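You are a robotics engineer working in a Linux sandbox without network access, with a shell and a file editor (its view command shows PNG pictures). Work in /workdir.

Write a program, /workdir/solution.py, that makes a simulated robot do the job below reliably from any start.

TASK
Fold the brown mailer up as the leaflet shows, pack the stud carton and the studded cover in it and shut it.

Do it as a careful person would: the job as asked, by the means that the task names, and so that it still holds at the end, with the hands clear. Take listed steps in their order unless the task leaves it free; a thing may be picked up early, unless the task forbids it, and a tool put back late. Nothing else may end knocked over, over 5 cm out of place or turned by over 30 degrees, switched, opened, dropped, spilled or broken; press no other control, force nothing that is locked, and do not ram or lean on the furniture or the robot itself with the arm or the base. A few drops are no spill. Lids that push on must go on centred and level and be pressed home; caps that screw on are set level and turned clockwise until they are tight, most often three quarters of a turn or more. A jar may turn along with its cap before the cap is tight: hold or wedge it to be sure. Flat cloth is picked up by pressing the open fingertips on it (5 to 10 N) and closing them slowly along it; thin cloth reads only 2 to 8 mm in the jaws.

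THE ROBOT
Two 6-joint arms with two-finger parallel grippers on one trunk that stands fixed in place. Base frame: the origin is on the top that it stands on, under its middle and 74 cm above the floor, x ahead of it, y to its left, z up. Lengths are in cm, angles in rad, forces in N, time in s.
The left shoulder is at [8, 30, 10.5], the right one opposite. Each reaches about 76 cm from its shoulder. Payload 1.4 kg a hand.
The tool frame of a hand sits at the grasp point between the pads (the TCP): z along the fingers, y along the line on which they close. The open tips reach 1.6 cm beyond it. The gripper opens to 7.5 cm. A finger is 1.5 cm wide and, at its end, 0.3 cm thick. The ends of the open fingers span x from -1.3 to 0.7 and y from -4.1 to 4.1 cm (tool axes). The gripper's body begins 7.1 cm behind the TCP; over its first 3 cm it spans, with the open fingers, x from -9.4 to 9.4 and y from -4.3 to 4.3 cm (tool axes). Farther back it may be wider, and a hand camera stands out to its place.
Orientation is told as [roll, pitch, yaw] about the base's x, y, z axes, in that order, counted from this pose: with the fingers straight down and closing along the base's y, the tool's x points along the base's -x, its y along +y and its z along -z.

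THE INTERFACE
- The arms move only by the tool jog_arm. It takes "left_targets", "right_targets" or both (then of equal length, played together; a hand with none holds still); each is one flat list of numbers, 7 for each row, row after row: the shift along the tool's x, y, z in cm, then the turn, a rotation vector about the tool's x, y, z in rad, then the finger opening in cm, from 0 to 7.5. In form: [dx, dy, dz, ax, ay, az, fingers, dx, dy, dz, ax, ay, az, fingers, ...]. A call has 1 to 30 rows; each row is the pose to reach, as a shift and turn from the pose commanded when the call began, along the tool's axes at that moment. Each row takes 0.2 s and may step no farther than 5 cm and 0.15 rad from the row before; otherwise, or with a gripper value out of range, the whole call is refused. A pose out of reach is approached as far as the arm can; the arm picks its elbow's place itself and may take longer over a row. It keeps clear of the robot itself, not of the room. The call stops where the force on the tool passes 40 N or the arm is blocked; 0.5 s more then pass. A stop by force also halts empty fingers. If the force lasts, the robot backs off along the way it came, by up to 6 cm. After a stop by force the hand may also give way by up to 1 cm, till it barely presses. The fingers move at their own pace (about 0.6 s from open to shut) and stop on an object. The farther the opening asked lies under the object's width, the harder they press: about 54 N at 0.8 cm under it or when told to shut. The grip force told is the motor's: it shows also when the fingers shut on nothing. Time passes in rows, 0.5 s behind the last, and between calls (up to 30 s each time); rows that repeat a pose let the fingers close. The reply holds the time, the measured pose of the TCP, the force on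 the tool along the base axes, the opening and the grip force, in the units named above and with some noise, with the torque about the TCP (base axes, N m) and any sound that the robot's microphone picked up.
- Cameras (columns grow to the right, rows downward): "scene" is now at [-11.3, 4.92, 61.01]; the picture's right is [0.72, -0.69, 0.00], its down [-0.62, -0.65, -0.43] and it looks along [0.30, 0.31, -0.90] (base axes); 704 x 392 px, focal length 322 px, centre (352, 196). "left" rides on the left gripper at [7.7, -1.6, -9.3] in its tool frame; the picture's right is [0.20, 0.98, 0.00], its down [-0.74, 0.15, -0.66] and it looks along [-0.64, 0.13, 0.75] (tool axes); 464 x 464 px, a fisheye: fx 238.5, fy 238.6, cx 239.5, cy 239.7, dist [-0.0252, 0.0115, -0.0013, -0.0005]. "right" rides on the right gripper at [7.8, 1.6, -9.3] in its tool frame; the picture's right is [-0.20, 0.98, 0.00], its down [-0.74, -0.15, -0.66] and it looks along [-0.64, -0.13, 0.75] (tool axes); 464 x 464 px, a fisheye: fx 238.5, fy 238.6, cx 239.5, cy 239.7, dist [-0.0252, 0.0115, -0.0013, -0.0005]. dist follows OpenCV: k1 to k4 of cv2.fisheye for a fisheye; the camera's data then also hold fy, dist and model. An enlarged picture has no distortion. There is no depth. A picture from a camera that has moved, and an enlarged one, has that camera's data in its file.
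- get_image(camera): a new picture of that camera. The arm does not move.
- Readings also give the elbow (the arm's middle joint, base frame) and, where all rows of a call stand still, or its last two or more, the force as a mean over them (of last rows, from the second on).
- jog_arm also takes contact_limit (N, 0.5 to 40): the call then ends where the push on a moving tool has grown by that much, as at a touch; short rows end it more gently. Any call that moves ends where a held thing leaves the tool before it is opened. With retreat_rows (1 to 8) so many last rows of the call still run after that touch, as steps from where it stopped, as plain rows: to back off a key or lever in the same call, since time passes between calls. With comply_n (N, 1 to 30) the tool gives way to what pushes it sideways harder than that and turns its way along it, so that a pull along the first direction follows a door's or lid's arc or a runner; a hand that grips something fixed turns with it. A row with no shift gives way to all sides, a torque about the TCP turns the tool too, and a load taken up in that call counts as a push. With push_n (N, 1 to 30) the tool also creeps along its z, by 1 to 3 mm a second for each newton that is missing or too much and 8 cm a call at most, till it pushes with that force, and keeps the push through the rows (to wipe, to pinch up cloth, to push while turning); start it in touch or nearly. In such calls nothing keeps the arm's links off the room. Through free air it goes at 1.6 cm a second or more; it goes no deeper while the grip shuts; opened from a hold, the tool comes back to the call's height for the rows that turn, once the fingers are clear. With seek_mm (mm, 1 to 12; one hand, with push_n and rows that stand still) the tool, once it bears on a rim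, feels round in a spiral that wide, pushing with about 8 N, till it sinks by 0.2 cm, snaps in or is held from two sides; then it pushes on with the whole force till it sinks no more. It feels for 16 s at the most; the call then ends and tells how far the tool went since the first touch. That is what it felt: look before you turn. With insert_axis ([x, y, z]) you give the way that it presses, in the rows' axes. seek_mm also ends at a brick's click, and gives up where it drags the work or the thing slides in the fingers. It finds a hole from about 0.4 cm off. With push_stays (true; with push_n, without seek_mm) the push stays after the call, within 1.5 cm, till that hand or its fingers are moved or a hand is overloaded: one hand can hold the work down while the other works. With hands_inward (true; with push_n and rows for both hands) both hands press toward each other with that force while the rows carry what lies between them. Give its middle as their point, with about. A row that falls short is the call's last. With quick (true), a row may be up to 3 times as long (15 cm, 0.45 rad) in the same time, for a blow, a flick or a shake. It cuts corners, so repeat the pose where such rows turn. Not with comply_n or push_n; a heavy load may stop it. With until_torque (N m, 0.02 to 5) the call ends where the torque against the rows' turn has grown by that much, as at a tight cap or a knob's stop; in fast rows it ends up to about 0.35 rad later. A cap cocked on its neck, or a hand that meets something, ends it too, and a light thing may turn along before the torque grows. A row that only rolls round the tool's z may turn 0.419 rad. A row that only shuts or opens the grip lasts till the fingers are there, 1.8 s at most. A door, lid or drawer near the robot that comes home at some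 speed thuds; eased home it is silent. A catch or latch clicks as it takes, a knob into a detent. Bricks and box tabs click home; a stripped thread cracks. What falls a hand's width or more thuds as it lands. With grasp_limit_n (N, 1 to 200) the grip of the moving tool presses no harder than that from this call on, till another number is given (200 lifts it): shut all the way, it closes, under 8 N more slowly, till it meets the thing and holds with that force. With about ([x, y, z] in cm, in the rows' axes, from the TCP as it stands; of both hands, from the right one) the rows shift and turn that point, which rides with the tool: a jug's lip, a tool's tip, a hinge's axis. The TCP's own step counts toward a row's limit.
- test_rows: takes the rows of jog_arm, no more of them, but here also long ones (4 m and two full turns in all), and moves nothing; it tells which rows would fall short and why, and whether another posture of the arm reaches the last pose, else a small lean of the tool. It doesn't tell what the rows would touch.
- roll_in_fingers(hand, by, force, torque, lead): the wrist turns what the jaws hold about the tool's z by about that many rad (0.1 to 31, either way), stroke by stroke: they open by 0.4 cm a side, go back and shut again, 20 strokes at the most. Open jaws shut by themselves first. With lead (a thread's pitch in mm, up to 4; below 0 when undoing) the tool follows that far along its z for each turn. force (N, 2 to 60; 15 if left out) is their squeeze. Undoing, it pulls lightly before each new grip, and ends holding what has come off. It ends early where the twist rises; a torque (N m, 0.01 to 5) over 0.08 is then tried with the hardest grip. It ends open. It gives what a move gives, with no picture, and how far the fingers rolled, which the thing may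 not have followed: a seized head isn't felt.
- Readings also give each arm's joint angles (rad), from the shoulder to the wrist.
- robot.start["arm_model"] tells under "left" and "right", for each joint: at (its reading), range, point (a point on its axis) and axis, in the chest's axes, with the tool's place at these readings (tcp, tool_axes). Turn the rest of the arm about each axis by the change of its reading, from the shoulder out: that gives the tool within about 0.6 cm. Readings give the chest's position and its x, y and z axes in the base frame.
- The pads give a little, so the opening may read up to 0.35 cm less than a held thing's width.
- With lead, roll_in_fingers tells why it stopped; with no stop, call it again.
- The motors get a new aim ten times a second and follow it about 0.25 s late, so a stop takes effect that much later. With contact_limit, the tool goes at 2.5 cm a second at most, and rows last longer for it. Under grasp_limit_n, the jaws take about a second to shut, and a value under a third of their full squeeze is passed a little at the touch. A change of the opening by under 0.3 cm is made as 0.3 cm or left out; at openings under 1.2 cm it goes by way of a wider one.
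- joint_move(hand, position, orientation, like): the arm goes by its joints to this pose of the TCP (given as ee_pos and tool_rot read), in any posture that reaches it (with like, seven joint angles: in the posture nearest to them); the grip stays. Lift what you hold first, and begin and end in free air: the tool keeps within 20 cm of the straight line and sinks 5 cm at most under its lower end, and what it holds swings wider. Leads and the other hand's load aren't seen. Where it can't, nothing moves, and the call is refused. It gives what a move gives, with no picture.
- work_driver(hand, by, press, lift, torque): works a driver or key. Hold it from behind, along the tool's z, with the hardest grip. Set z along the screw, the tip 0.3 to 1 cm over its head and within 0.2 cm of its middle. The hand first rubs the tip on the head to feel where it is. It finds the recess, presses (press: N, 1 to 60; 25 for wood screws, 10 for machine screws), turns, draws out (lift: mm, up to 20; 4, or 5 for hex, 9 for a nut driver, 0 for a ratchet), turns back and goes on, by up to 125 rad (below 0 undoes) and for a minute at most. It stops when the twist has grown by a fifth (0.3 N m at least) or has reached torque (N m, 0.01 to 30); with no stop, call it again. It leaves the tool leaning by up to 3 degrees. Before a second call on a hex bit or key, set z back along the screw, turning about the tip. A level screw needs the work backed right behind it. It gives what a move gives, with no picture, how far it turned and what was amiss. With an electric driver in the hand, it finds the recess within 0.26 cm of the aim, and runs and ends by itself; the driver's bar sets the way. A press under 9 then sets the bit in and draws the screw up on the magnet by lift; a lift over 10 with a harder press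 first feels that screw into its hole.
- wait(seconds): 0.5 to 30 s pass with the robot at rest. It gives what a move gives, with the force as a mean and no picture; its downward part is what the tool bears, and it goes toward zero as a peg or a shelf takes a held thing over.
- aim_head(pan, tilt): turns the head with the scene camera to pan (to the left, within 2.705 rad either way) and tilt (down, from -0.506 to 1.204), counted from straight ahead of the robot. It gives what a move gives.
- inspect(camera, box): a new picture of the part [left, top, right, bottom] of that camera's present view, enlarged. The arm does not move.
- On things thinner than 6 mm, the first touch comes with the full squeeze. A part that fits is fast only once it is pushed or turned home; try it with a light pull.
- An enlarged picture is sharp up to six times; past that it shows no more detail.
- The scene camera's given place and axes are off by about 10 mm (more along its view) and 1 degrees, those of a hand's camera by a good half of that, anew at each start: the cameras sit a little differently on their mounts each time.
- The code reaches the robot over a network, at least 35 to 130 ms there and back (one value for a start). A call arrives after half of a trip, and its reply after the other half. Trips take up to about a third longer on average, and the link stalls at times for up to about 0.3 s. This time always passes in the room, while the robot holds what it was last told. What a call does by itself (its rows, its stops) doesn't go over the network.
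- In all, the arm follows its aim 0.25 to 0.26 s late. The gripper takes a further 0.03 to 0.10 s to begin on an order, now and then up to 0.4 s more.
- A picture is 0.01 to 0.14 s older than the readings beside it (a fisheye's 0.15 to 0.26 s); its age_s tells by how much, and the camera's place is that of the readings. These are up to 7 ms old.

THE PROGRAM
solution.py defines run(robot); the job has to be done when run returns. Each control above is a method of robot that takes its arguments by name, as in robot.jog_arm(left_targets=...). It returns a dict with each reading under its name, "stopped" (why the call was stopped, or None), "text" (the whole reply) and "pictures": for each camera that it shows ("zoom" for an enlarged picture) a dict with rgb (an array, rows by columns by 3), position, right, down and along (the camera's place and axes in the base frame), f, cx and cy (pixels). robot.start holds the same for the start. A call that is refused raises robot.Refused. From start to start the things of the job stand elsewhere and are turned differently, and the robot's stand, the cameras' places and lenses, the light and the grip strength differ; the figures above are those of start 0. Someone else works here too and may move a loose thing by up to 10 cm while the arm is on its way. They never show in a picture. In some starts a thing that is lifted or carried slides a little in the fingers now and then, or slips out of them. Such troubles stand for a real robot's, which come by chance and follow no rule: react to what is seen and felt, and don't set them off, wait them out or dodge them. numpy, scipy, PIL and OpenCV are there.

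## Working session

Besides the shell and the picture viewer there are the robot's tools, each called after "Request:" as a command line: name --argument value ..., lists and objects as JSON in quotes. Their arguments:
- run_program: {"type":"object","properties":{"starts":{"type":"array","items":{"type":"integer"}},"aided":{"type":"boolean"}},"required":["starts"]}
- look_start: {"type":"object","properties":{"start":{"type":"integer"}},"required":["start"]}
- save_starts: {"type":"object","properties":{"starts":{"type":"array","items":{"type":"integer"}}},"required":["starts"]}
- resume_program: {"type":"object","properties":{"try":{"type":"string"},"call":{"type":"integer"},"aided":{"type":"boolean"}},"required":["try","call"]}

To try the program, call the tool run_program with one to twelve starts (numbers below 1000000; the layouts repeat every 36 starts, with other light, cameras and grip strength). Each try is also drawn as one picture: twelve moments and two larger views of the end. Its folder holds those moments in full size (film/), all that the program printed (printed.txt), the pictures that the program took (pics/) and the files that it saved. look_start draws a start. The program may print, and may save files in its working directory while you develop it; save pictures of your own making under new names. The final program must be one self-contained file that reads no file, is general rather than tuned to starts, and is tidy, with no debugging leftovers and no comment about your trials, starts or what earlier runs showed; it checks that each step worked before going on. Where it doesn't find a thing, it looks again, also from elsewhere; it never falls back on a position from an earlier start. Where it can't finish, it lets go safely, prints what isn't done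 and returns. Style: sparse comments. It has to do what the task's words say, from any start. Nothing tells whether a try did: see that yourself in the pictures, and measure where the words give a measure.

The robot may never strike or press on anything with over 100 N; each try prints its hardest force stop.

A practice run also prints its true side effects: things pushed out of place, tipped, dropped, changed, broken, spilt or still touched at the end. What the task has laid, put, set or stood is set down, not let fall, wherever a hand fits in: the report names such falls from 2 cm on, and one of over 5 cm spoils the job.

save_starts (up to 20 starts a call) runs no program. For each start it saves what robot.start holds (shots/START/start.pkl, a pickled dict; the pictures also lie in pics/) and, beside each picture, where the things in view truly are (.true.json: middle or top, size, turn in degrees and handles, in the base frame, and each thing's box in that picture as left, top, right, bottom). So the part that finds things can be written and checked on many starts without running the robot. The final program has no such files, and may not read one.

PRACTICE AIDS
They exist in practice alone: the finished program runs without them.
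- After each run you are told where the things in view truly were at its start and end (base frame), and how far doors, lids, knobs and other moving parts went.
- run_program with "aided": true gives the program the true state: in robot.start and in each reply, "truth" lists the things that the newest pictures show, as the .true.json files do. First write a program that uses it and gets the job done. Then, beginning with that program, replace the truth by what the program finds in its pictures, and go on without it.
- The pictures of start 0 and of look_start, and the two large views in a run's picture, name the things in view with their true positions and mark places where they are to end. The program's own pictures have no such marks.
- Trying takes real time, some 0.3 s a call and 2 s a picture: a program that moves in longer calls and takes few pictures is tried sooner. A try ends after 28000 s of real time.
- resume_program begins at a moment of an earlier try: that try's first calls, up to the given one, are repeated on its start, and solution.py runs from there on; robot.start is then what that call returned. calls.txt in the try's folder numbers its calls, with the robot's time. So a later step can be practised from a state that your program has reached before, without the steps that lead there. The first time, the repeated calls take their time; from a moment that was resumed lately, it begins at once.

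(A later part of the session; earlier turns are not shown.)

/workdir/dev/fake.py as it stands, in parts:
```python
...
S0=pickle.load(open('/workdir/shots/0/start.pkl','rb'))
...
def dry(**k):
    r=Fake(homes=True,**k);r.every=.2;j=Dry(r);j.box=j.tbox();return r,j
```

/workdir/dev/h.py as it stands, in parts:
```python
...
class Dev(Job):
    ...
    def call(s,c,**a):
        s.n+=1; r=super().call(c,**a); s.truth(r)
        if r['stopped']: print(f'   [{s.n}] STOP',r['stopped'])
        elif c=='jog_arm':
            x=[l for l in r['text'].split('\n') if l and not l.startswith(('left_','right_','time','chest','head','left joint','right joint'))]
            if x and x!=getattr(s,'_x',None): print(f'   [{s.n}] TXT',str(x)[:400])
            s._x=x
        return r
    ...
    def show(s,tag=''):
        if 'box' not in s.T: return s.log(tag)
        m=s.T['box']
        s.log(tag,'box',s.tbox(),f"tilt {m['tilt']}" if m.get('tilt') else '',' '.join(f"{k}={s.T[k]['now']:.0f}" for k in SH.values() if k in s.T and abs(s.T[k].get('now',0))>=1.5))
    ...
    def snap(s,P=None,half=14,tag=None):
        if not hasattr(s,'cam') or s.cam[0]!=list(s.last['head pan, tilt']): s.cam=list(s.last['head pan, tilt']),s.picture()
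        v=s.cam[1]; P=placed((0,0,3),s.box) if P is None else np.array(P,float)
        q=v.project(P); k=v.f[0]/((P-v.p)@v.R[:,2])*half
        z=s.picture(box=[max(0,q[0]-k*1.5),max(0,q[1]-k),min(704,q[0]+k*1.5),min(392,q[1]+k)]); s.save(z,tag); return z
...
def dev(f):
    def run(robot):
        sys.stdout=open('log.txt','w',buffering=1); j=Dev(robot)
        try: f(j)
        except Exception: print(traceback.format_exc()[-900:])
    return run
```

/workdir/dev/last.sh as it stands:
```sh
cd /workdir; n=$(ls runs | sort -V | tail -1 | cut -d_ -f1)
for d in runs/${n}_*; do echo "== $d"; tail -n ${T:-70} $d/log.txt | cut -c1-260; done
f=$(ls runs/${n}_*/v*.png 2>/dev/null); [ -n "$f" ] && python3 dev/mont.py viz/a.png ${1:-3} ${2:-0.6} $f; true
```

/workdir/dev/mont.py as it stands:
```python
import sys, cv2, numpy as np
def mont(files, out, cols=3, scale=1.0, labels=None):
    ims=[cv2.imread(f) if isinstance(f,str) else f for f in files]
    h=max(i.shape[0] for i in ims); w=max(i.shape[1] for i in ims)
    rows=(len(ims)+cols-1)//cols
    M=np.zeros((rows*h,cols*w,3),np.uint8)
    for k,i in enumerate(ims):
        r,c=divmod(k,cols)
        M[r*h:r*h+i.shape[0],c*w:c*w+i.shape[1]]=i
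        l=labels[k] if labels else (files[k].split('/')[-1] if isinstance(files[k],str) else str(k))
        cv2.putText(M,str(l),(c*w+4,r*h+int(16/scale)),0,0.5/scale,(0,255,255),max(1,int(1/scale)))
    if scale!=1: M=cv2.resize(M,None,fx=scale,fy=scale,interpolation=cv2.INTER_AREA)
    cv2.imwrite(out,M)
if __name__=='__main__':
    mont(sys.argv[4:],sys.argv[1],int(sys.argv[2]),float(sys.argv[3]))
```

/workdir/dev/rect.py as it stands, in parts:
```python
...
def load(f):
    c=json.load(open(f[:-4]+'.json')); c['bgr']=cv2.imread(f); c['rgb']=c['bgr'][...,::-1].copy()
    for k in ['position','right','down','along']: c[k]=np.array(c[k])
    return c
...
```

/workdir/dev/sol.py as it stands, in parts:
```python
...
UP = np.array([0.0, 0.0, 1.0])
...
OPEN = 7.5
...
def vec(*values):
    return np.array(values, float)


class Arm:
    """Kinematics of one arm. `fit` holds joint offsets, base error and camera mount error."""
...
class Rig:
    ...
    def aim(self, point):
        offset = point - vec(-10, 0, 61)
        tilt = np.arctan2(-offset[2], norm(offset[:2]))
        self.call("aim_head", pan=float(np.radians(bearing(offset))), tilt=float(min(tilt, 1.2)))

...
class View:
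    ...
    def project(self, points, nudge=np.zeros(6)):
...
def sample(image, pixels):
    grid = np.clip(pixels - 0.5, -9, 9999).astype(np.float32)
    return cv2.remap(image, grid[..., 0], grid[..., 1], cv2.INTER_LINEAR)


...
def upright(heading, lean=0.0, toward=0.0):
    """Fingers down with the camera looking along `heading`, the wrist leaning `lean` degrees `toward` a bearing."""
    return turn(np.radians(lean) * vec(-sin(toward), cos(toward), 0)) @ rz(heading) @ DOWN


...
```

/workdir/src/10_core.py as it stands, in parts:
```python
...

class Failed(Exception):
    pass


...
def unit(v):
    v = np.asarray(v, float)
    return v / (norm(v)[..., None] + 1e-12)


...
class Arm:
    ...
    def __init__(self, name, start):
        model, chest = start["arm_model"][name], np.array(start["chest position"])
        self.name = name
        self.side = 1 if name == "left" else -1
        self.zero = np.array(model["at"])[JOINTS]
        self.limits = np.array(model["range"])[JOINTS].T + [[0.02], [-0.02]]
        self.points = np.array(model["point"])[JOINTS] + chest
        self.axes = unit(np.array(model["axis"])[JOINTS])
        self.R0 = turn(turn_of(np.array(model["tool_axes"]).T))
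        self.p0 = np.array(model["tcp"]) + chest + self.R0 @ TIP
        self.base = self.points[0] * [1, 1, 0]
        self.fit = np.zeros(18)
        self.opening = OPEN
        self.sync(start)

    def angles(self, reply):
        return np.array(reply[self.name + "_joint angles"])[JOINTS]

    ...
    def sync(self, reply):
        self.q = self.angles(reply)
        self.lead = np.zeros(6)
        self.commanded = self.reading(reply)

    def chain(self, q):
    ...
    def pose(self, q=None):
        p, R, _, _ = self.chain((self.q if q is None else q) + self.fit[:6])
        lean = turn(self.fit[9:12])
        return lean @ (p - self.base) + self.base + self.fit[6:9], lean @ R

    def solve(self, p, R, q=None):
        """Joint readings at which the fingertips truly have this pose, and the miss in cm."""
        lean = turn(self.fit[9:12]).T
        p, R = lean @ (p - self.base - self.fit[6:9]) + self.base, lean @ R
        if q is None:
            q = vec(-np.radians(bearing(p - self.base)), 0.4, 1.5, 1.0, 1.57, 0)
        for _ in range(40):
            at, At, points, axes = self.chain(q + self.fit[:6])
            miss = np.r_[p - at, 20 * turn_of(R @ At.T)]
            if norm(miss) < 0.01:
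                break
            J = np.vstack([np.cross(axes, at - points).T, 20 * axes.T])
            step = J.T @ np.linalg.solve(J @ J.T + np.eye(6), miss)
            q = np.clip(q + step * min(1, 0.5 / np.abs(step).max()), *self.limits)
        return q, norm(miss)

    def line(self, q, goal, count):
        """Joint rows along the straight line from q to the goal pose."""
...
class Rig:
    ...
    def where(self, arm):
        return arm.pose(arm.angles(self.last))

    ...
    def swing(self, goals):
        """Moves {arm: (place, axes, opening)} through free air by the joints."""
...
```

```bash
cd /workdir; sh dev/last.sh
```

```text
== runs/026_start13
time: 275.7
left_ee_pos: [26.18, 46.73, 14.64]
left_tool_rot: [0.039, -0.03, 0.274]
left_ft_force: [0.9, 1.1, 0.0]
left_moment: [-0.07, 0.0, 0.0]
left_opening: 7.49
left_finger_force: 0.0
left_joint angles: [-0.618, 0.082, 0.0, 1.651, 1.367, 1.597, -0.344]
left_elbow: [9.4, 32.4, 36.8]
right_ee_pos: [32.32, -0.39, 2.22]
right_tool_rot: [-0.045, -0.021, 0.988]
right_ft_force: [3.0, 3.1, 11.3]
right_moment: [0.0, 0.12, -0.06]
right_opening: 0.0
right_finger_force: 43.6
right_joint angles: [0.874, 0.679, 0.0, 1.321, 1.117, 1.613, -0.113]
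right_elbow: [17.9, -15.7, 31.02]
right joints allow a turn about the tool's z of: [2.269, -1.92]
chest position: [-0.01, -0.01, 10.49]
chest axes: [[1.0, 0.0, 0.0001], [0.0, 1.0, 0.0], [-0.0001, 0.0, 1.0]]
head pan, tilt: [0.0, 1.002]
   [141] TXT ['left hand out of reach, approached as far as the arm can: row 11 (row 11: the arm would meet the other arm; short by 1.8 cm and 0.052 rad)']
15 (-17.17 4.27 F[-2.0, 1.5, 0.6] FW0.1) [23.4 -0.7 -4. ]
15 (-18.88 4.06 F[-1.5, 0.2, -0.8] FW0.1) [23.4 -0.7 -4. ]
15 (-18.98 4.35 F[-2.0, 0.2, -1.1] FW0.1) [23.4 -0.7 -4. ]
15 (-19.00 4.42 F[-0.4, 0.1, -2.0] FW0.1) [23.4 -0.7 -4. ]
15 (-19.07 4.51 F[-0.4, -0.4, -1.3] FW0.1) [23.4 -0.7 -4. ]
15 (-19.03 4.70 F[-0.3, -0.8, -1.1] FW0.1) [23.4 -0.7 -4. ]
15 (-19.11 5.00 F[-0.7, -1.4, -2.3] FW0.1) [23.4 -0.7 -4. ]
15 (-19.20 5.63 F[-0.5, 0.2, -1.7] FW0.1) [23.4 -0.7 -4. ]
   [150] TXT ['left hand out of reach, approached as far as the arm can: row 3 (row 3: the arm would meet the other arm; short by 0.9 cm and 0.017 rad)']
15 (-17.23 6.46 F[0.7, 0.3, -2.8] FW0.1) [23.4 -0.7 -4. ]
   [151] STOP stopped in row 4 (right hand): the arm was blocked (forearm on the other arm); the commanded pose is now the measured one
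   [152] STOP stopped in row 6 (right hand): the arm was blocked (forearm on the other arm); the commanded pose is now the measured one
35 (-16.89 5.23 F[0.1, 3.7, -1.5] FW0.1) [23.2 -0.8 -4. ]
   [153] STOP stopped in row 13 (left hand): the arm was blocked (forearm on the other arm); the commanded pose is now the measured one
35 (-18.05 4.83 F[1.7, 4.1, -0.6] FW0.1) [23.2 -0.8 -4. ]
   [154] TXT ['the left forearm leant on something, up to 28 N', 'hardest press of base, trunk or arm so far: 38 N', 'stops so far: 3']
   [155] STOP stopped in row 14 (left hand): the arm was blocked (forearm on the other arm); the commanded pose is now the measured one
35 (-18.77 4.68 F[1.0, 4.4, -0.5] FW0.1) [23.2 -0.8 -4. ]
   [156] TXT ['the left forearm leant on something, up to 27 N', 'hardest press of base, trunk or arm so far: 38 N', 'stops so far: 4']
   [157] STOP stopped in row 14 (left hand): the arm was blocked (forearm on the other arm); the commanded pose is now the measured one
35 (-19.43 4.78 F[-0.1, 4.3, -1.2] FW0.1) [23.2 -0.8 -4. ]
   [158] TXT ['the left forearm leant on something, up to 26 N', 'hardest press of base, trunk or arm so far: 38 N', 'stops so far: 5']
   [159] STOP stopped in row 16 (left hand): the arm was blocked (forearm on the other arm); the commanded pose is now the measured one
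35 (-19.71 4.97 F[-0.2, 4.7, -0.1] FW0.1) [23.2 -0.8 -4. ]
   [160] TXT ['the left forearm leant on something, up to 26 N', 'hardest press of base, trunk or arm so far: 38 N', 'stops so far: 6']
   [161] STOP stopped in row 18 (left hand): the arm was blocked (forearm on the other arm); the commanded pose is now the measured one
35 (-19.71 5.14 F[1.3, 3.9, -0.2] FW0.1) [23.2 -0.8 -4. ]
   [162] TXT ['the left forearm leant on something, up to 27 N', 'hardest press of base, trunk or arm so far: 38 N', 'stops so far: 7']
   [163] STOP stopped in row 17 (left hand): the arm was blocked (forearm on the other arm); the commanded pose is now the measured one
35 (-19.75 5.34 F[0.5, 4.3, 0.2] FW0.1) [23.2 -0.8 -4. ]
   [164] TXT ['the left forearm leant on something, up to 26 N', 'hardest press of base, trunk or arm so far: 38 N', 'stops so far: 8']
   [165] STOP stopped in row 19 (left hand): the arm was blocked (forearm on the other arm); the commanded pose is now the measured one
35 (-19.63 5.49 F[1.0, 4.7, -0.1] FW0.1) [23.2 -0.8 -4. ]
   [166] STOP stopped in row 6 (left hand): the arm was blocked (forearm on the other arm); the commanded pose is now the measured one
35 (-19.25 5.91 F[2.0, 6.2, -1.7] FW0.1) [23.2 -0.8 -4. ]
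   [167] STOP stopped in row 3 (right hand): the arm was blocked; the commanded pose is now the measured one
   [168] TXT ['hardest press of base, trunk or arm so far: 43 N', 'stops so far: 11']
     r p [14.03 -4.76 -0.18] dp [-0.04  0.3   1.62] dR [ 0.5  0.4 -0.3] F [1.2, 2.9, 18.2] op 0.0
   [171] TXT ['left hand out of reach, approached as far as the arm can: row 10 (row 10: the arm would meet the other arm; short by 0.9 cm and 0.052 rad)', 'hardest press of base, trunk or arm so far: 43 N', 'stops so far: 11']
   [172] TXT ['hardest press of base, trunk or arm so far: 43 N', 'stops so far: 11']
15 (1.51 0.25 F[-0.8, -0.3, 2.3] FW0.0 E0.9) [23.2 -0.8 -4. ]
15 (-0.03 0.26 F[-0.5, 4.5, 0.5] FW0.0 E0.9) [23.2 -0.8 -4. ]
15 (-0.77 0.37 F[0.8, -0.5, -1.9] FW0.0 E0.9) [23.2 -0.8 -4. ]
15 (-1.06 0.63 F[1.1, 0.2, -1.2] FW0.0 E0.9) [23.2 -0.8 -4. ]
15 (-1.14 1.25 F[1.0, -0.2, -1.6] FW0.0 E0.9) [23.2 -0.8 -4. ]
15 (-1.28 2.18 F[1.6, 0.8, -1.4] FW0.0 E0.9) [23.2 -0.8 -4. ]
   [178] TXT ['left hand out of reach, approached as far as the arm can: row 4 (row 4: the arm would meet the other arm; short by 0.6 cm and 0.0 rad)', 'hardest press of base, trunk or arm so far: 43 N', 'stops so far: 11']
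15 (1.50 3.74 F[-0.2, -0.3, -1.5] FW0.0 E0.9) [23.2 -0.8 -4. ]
```

```bash
cd /workdir; cat > solution.py <<'E'
import sys; sys.path.insert(0,'/workdir/dev')
from h import *
def main(j):
    a=j.left; out=[]
    j.aim(vec(25,10,10))
    P=vec(27,-2,9); c=unit(vec(-9.5,0,61)-vec(25,8,12))
    z=unit(np.cross(c,UP)); z*=-np.sign(z[1])
    z=unit(z+0.25*np.cross(z,c)*-np.sign(np.cross(z,c)[2]))
    poses=[]
    for y in (c,-c,np.cross(z,c),-np.cross(z,c)):
        R=np.c_[np.cross(y,z),y,z]; poses.append((P+[0,0,4],R))
    poses+=[(vec(25,5,5),upright(h,l,t)) for h,l,t in((0,0,0),(-90,0,0),(60,30,90),(-120,40,90))]+[(vec(35,30,5),upright(0))]
    for p,R in poses:
        q,m=a.solve(p,R); print(np.degrees(q),m)
        if m>.5: continue
        j.swing({a:(p,R,OPEN)}); j.call('wait',seconds=.5)
        v=j.snap(p-R[:,2]*13,half=20)
        if v is not None: out.append((v,v.rgb,a.angles(j.last)))
    pickle.dump((a,out),open('hand.pkl','wb'))
run=dev(main)
E
cat > dev/dry.py <<'E'
import sys; sys.path[:0]=['/workdir/dev','/workdir']
from fake import *
import solution
os.chdir('/tmp')
r,j=dry(**eval('dict(%s)'%(sys.argv[1] if len(sys.argv)>1 else '')))
try: solution.main(j)
finally: j.show('end')
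E
python3 dev/dry.py; python3 -c "
import sys; sys.path.insert(0,'dev')
from fake import *
a=Arm('left',S0); print(a.points,a.axes,a.p0,a.zero,np.degrees(a.limits))"
```

```text
[  39.53    1.6   165.02  -64.38   41.8  -116.85] 6.219529095577366
[ 30.38   0.29 145.26 -40.4   32.91  42.14] 0.003092829120668692
[ 29.82  13.31 153.19 -61.    32.36 116.85] 5.34055488312381
[ 39.1  -13.61 154.77 -38.76  41.37 -44.41] 0.008000910655844578
[46.71 16.81 98.74 64.45 90.01 46.71] 0.004295589370216304
[ 57.26  18.47  96.54  64.99  90.   -32.74] 0.000698454308840869
[ 30.33  -4.71 134.09  34.36  64.44  94.04] 0.0008597052803223008
[ 44.24 -13.66 136.6   26.71  62.58 -68.2 ] 5.553945997805588e-05
[ -0.03  15.13 100.92  63.95  90.    -0.03] 0.004298316039003724
[16] t=40.9 end box [23.  0.  0.]  
[[ 6.01 29.98  6.42]
 [ 8.01 29.96 10.51]
 [19.15 29.87 34.45]
 [44.26 29.66 36.75]
 [48.15 29.63 29.32]
 [44.17 29.63 25.82]] [[ 0.    0.   -1.  ]
 [ 0.01  1.    0.  ]
 [ 0.01  1.    0.  ]
 [ 0.01  1.    0.  ]
 [ 1.   -0.01 -0.01]
 [ 0.01  0.01  1.  ]] [39.49 29.5  11.16] [0.01 0.44 1.28 1.43 1.56 0.01] [[-146.85  -86.85    3.15  -86.85    3.15 -116.85]
 [ 171.85  116.85  173.85   86.85  176.85  116.85]]
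```

Request:
resume_program --try "021_start13" --call 138 --aided true

```text
start 13: the program ran to its end; ended at 316 s after 24 calls; force stops 0; side effects: none; picture: runs/027_start13/film.png
truly, at the start (base frame, cm): brown mailer middle [21.8, 1.4, 0.2], turned 79.0 degrees; stud carton middle [9.1, 60.9, 1.0], turned -2.0 degrees; brown mailer inside top [21.4, 1.5, 0.3], turned 79.0 degrees; studded cover middle [19.3, 36.6, 0.9], turned -129.0 degrees; brown mailer left front ear middle [28.2, -13.3, 0.2], turned to -0.0 degrees (shut 90.0, open 0.0); brown mailer left inner wall middle [17.9, -18.8, 0.2], turned to 0.0 degrees (shut 90.0, open 0.0); brown mailer left wall top middle [18.6, -15.6, 0.2], turned to 0.0 degrees (shut 90.0, open 0.0); brown mailer left outer wall middle [19.2, -12.2, 0.2], turned to 0.0 degrees (shut 90.0, open 0.0); brown mailer front wall middle [30.8, -0.3, 0.2], turned to 0.0 degrees (shut 90.0, open 0.0); brown mailer left back ear middle [10.4, -9.9, 0.2], turned to 0.0 degrees (shut 90.0, open 0.0); brown mailer right inner wall middle [25.6, 21.7, 0.2], turned to 0.0 degrees (shut 90.0, open 0.0); brown mailer back wall middle [12.7, 3.1, 0.2], turned to -0.0 degrees (shut 90.0, open 0.0); brown mailer right front ear middle [33.2, 12.7, 0.2], turned to -0.0 degrees (shut 90.0, open 0.0); brown mailer right wall top middle [25.0, 18.4, 0.2], turned to 0.0 degrees (shut 90.0, open 0.0)
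truly, at the end (base frame, cm): brown mailer middle [23.4, -0.7, 0.2], turned -94.0 degrees; stud carton middle [9.1, 60.9, 1.0], turned -2.0 degrees; brown mailer inside top [23.8, -0.8, 0.3], turned -94.0 degrees; studded cover middle [19.3, 36.6, 0.9], turned -129.0 degrees; brown mailer left inner wall middle [25.0, 19.8, 0.2], turned to -0.0 degrees (shut 90.0, open 0.0); brown mailer left wall top middle [24.7, 16.5, 0.2], turned to 0.4 degrees (shut 90.0, open 0.0); brown mailer left back ear middle [33.4, 11.8, 0.2], turned to 0.4 degrees (shut 90.0, open 0.0); brown mailer left outer wall middle [24.4, 13.1, 0.2], turned to -0.0 degrees (shut 90.0, open 0.0); brown mailer left lid wing middle [42.6, 9.8, 0.2], turned to 0.3 degrees (shut 90.0, open 0.0); brown mailer left front ear middle [15.4, 13.2, 0.2], turned to 0.9 degrees (shut 90.0, open 0.0); brown mailer right inner wall middle [21.8, -21.3, 0.2], turned to -0.0 degrees (shut 90.0, open 0.0); brown mailer back wall middle [32.6, -1.4, 0.2], turned to 0.1 degrees (shut 90.0, open 0.0); brown mailer right wall top middle [22.1, -18.0, 0.2], turned to 0.7 degrees (shut 90.0, open 0.0); brown mailer lid middle [41.6, -2.1, 0.1], turned to -0.2 degrees (shut 90.0, open 0.0); brown mailer right outer wall middle [22.3, -14.6, 0.2], turned to 0.0 degrees (shut 90.0, open 0.0); brown mailer right back ear middle [31.4, -14.6, 0.2], turned to 0.5 degrees (shut 90.0, open 0.0)
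truly, parts that move: brown mailer left front ear turns from 90 (shut) to 0 (open) degrees: -0 at the start, -0 to 0.9 on the way, 0.9 at the end; brown mailer left inner wall turns from 90 (shut) to 0 (open) degrees: 0 at the start, 0 to 0 on the way, -0 at the end; brown mailer left wall top turns from 90 (shut) to 0 (open) degrees: 0 at the start, 0 to 0.4 on the way, 0.4 at the end; brown mailer left outer wall turns from 90 (shut) to 0 (open) degrees: 0 at the start, 0 to 0 on the way, -0 at the end; brown mailer front wall turns from 90 (shut) to 0 (open) degrees: 0 at the start, 0 to 0.1 on the way, 0.1 at the end; brown mailer left back ear turns from 90 (shut) to 0 (open) degrees: 0 at the start, 0 to 0.4 on the way, 0.4 at the end; brown mailer right inner wall turns from 90 (shut) to 0 (open) degrees: 0 at the start, 0 to 0 on the way, -0 at the end; brown mailer back wall turns from 90 (shut) to 0 (open) degrees: -0 at the start, -0 to 0.1 on the way, 0.1 at the end
```

```bash
cd /workdir; sh dev/last.sh 3 0.7
```

```text
== runs/027_start13
[  43.11   -1.65  166.38  -67.33   45.75 -116.85] 6.821390846484007
[ 32.91  -2.34 146.83 -44.26  35.79  40.49] 0.004656535436502949
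[ 32.61  10.79 155.2  -65.58  35.49 116.85] 4.806675030089988
[ 42.23 -16.53 155.59 -41.42  44.87 -46.21] 0.009973371864695768
[49.13 15.19 99.41 61.72 90.79 44.85] 0.00210394271793224
[ 59.75  17.19  96.64  62.37  90.76 -34.52] 0.000739369771412267
[ 33.09  -7.44 135.28  31.46  65.87  92.83] 0.000663105046707731
[ 47.39 -15.97 137.1   23.71  64.63 -69.02] 6.740266010843184e-05
[  1.29  12.64 103.17  60.92  91.17  -2.98] 0.0019180245887994143
```

View /workdir/viz/a.png

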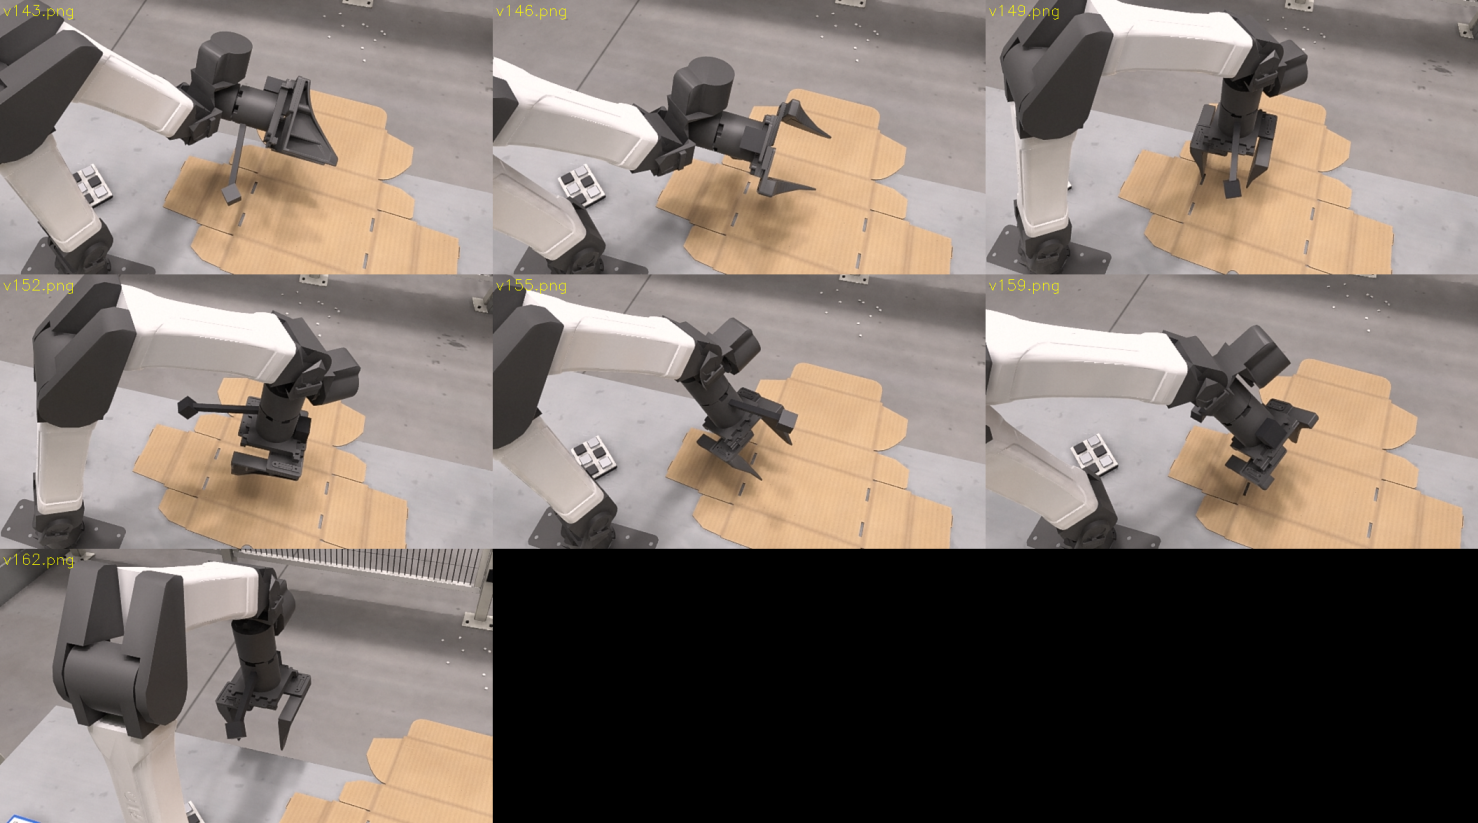

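```bash
cd /workdir; cat > dev/ov.py <<'E'
from h import *
from mont import mont
a,out=pickle.load(open('/workdir/runs/027_start13/hand.pkl','rb'))
ims=[]
# rectified views with grid in tool frame
for k,(u,w,o) in enumerate(((0,2,(0,-4,0)),(1,2,(0,0,0)))):
    v,rgb,q=out[k]; p,R=a.pose(q)
    S=28; U,W=np.meshgrid(np.arange(-14,12,1/S),np.arange(-26,1,1/S)); L=np.zeros(U.shape+(3,))+o; L[...,u]=U; L[...,w]=W
    if k==0: L[...,1]=np.where(W>-7,-4,0)
    else: L[...,0]=np.where(W>-7,0,-4.6)
    im=sample(rgb[...,::-1].copy(),v.project(p+L@R.T)); im=np.uint8(255*(im/255)**.6)
    for x in range(-14,12,2): cv2.line(im,((x+14)*S,0),((x+14)*S,9999),(0,200,0),1); cv2.putText(im,str(x),((x+14)*S,40),0,.5,(0,0,255))
    for z in range(-26,1,2): cv2.line(im,(0,(z+26)*S),(9999,(z+26)*S),(0,200,0),1); cv2.putText(im,str(z),(0,(z+26)*S),0,.5,(0,0,255))
    ims.append(im); print(R.T@unit(v.p-p+10*R[:,2]))
mont(ims,'/workdir/viz/a.png',2,1)
E
cd dev; python3 ov.py
```

```text
[ 0.04 -1.   -0.05]
[-1.   -0.03 -0.05]
```

View /workdir/viz/a.png

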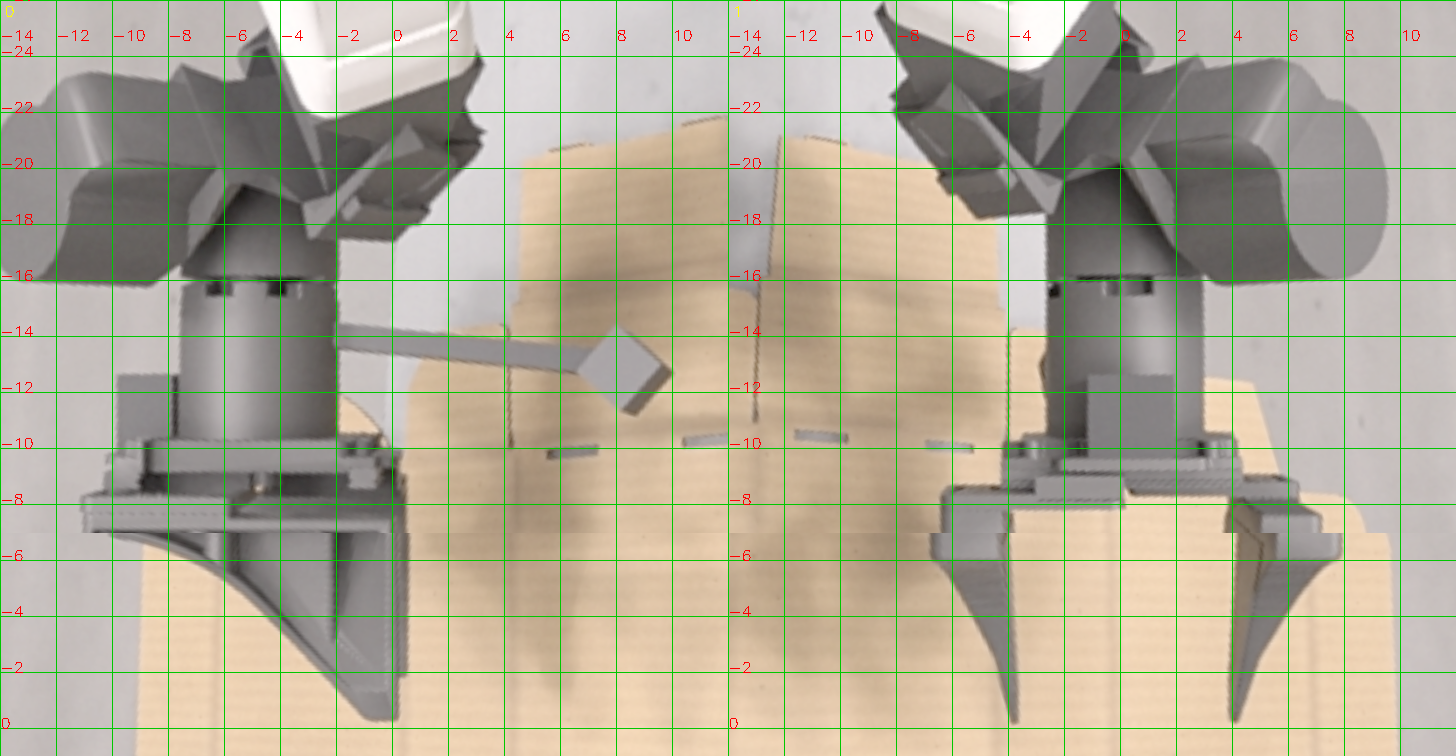

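```bash
cd /workdir; python3 - <<'E'
s=open('src/10_core.py').read()
s=s.replace('''        self.fit = np.zeros(18)
        self.opening = OPEN
        self.sync(start)
''','''        self.fit = np.zeros(18)
        self.opening = OPEN
        self.sync(start)
''')
s=s.replace('''    def solve(self, p, R, q=None):''','''    def balls(self, q=None, opening=None):
        """The arm's shape as spheres: rows of x, y, z and radius."""
        p, R, (_, shoulder, elbow, wrist, _, roll), axes = self.chain((self.q if q is None else q) + self.fit[:6])
        knee = elbow + 0.06 * (wrist - elbow) + 0.22 * np.cross(wrist - elbow, axes[2])
        hub = roll + 3.7 * axes[5]
        half = (self.opening if opening is None else opening) / 2
        fingers = [(x, side * (y + half), z, r) for x, y, z, r in FINGER_BALLS for side in (1, -1)]
        hand = np.vstack([fingers, HAND_BALLS * [1, self.side, 1, 1]])
        hand[:, :3] = p + hand[:, :3] @ R.T
        links = [(shoulder, elbow, 3.8, 7), (elbow - 1.5 * axes[2], knee - axes[2], 4.2, 2),
                 (elbow + 1.5 * axes[2], knee + axes[2], 4.2, 2), (knee, wrist, 3.9, 8), (wrist, hub, 3.9, 3),
                 (hub, hub + 8 * axes[4], 3.7, 4)]
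        balls = np.vstack([hand] + [np.linspace([*a, r], [*b, r], count) for a, b, r, count in links])
        return balls + [*self.fit[6:9], 0]

    def solve(self, p, R, q=None):''')
s=s.replace('''

class Failed(Exception):''','''FINGER_BALLS = [(-0.25, 0.15, -0.5, 0.5), (-0.8, 0.3, -1.7, 0.9), (-0.5, 0.6, -3.5, 1.0), (-2.5, 0.6, -3.5, 1.0),
                (-4.3, 0.8, -5.2, 1.2), (-0.9, 1.0, -5.2, 1.4), (-1, 1.6, -7.2, 1.8), (-4, 1.6, -7.2, 1.7),
                (-7, 1.4, -7.5, 1.5), (-9.3, 1.4, -7.8, 1.4)]
HAND_BALLS = np.array([*((x, y, -9.5, 1.7) for x in (-1, -4.6, -8.3) for y in (-2.9, 0, 2.9)), (-8.5, 0, -11.5, 1.8),
                       (-4.6, 0, -12, 3.1), (-4.6, 0, -15, 3.1), (0, -0.6, -13.8, 1), (2.5, -0.9, -13.5, 1),
                       (5, -1.3, -13.1, 1), (8.2, -1.7, -12.4, 2.1)])


class Failed(Exception):''').replace("hard\nFINGER","hard\nFINGER")
open('src/10_core.py','w').write(s)
E
sed -n 8,22p src/10_core.py
cat > dev/ov.py <<'E'
from h import *
from mont import mont
a,out=pickle.load(open('/workdir/runs/027_start13/hand.pkl','rb'))
ims=[]
for v,rgb,q in out[1:]:
    im=np.uint8(255*(rgb[...,::-1]/255)**.6).copy()
    for b in a.balls(q,7.5):
        c=v.project(b[:3]); cv2.circle(im,tuple(np.int32(c)),int(b[3]*v.f[0]/((b[:3]-v.p)@v.R[:,2])),(0,255,0),1)
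    ims.append(im)
mont(ims,'/workdir/viz/a.png',3,.7)
t=time.time()
for i in range(200): a.balls()
print((time.time()-t)/200)
E
cd dev; python3 ov.py
```

```text
DOWN = np.diag([-1.0, 1.0, -1.0])
TIP = np.array([0.15, 0.0, 1.6])  # fingertips in the tool frame; all poses below are of this point
JOINTS = [0, 1, 3, 4, 5, 6]
FRICTION_LAG = np.radians([0.25, 0.45, 0.6, 0.3, 0.45, 0.4])
OPEN = 7.5
TOUCH = 0.4  # cm a row while meeting something hard
FINGER_BALLS = [(-0.25, 0.15, -0.5, 0.5), (-0.8, 0.3, -1.7, 0.9), (-0.5, 0.6, -3.5, 1.0), (-2.5, 0.6, -3.5, 1.0),
                (-4.3, 0.8, -5.2, 1.2), (-0.9, 1.0, -5.2, 1.4), (-1, 1.6, -7.2, 1.8), (-4, 1.6, -7.2, 1.7),
                (-7, 1.4, -7.5, 1.5), (-9.3, 1.4, -7.8, 1.4)]
HAND_BALLS = np.array([*((x, y, -9.5, 1.7) for x in (-1, -4.6, -8.3) for y in (-2.9, 0, 2.9)), (-8.5, 0, -11.5, 1.8),
                       (-4.6, 0, -12, 3.1), (-4.6, 0, -15, 3.1), (0, -0.6, -13.8, 1), (2.5, -0.9, -13.5, 1),
                       (5, -1.3, -13.1, 1), (8.2, -1.7, -12.4, 2.1)])


class Failed(Exception):
0.00023276209831237792
```

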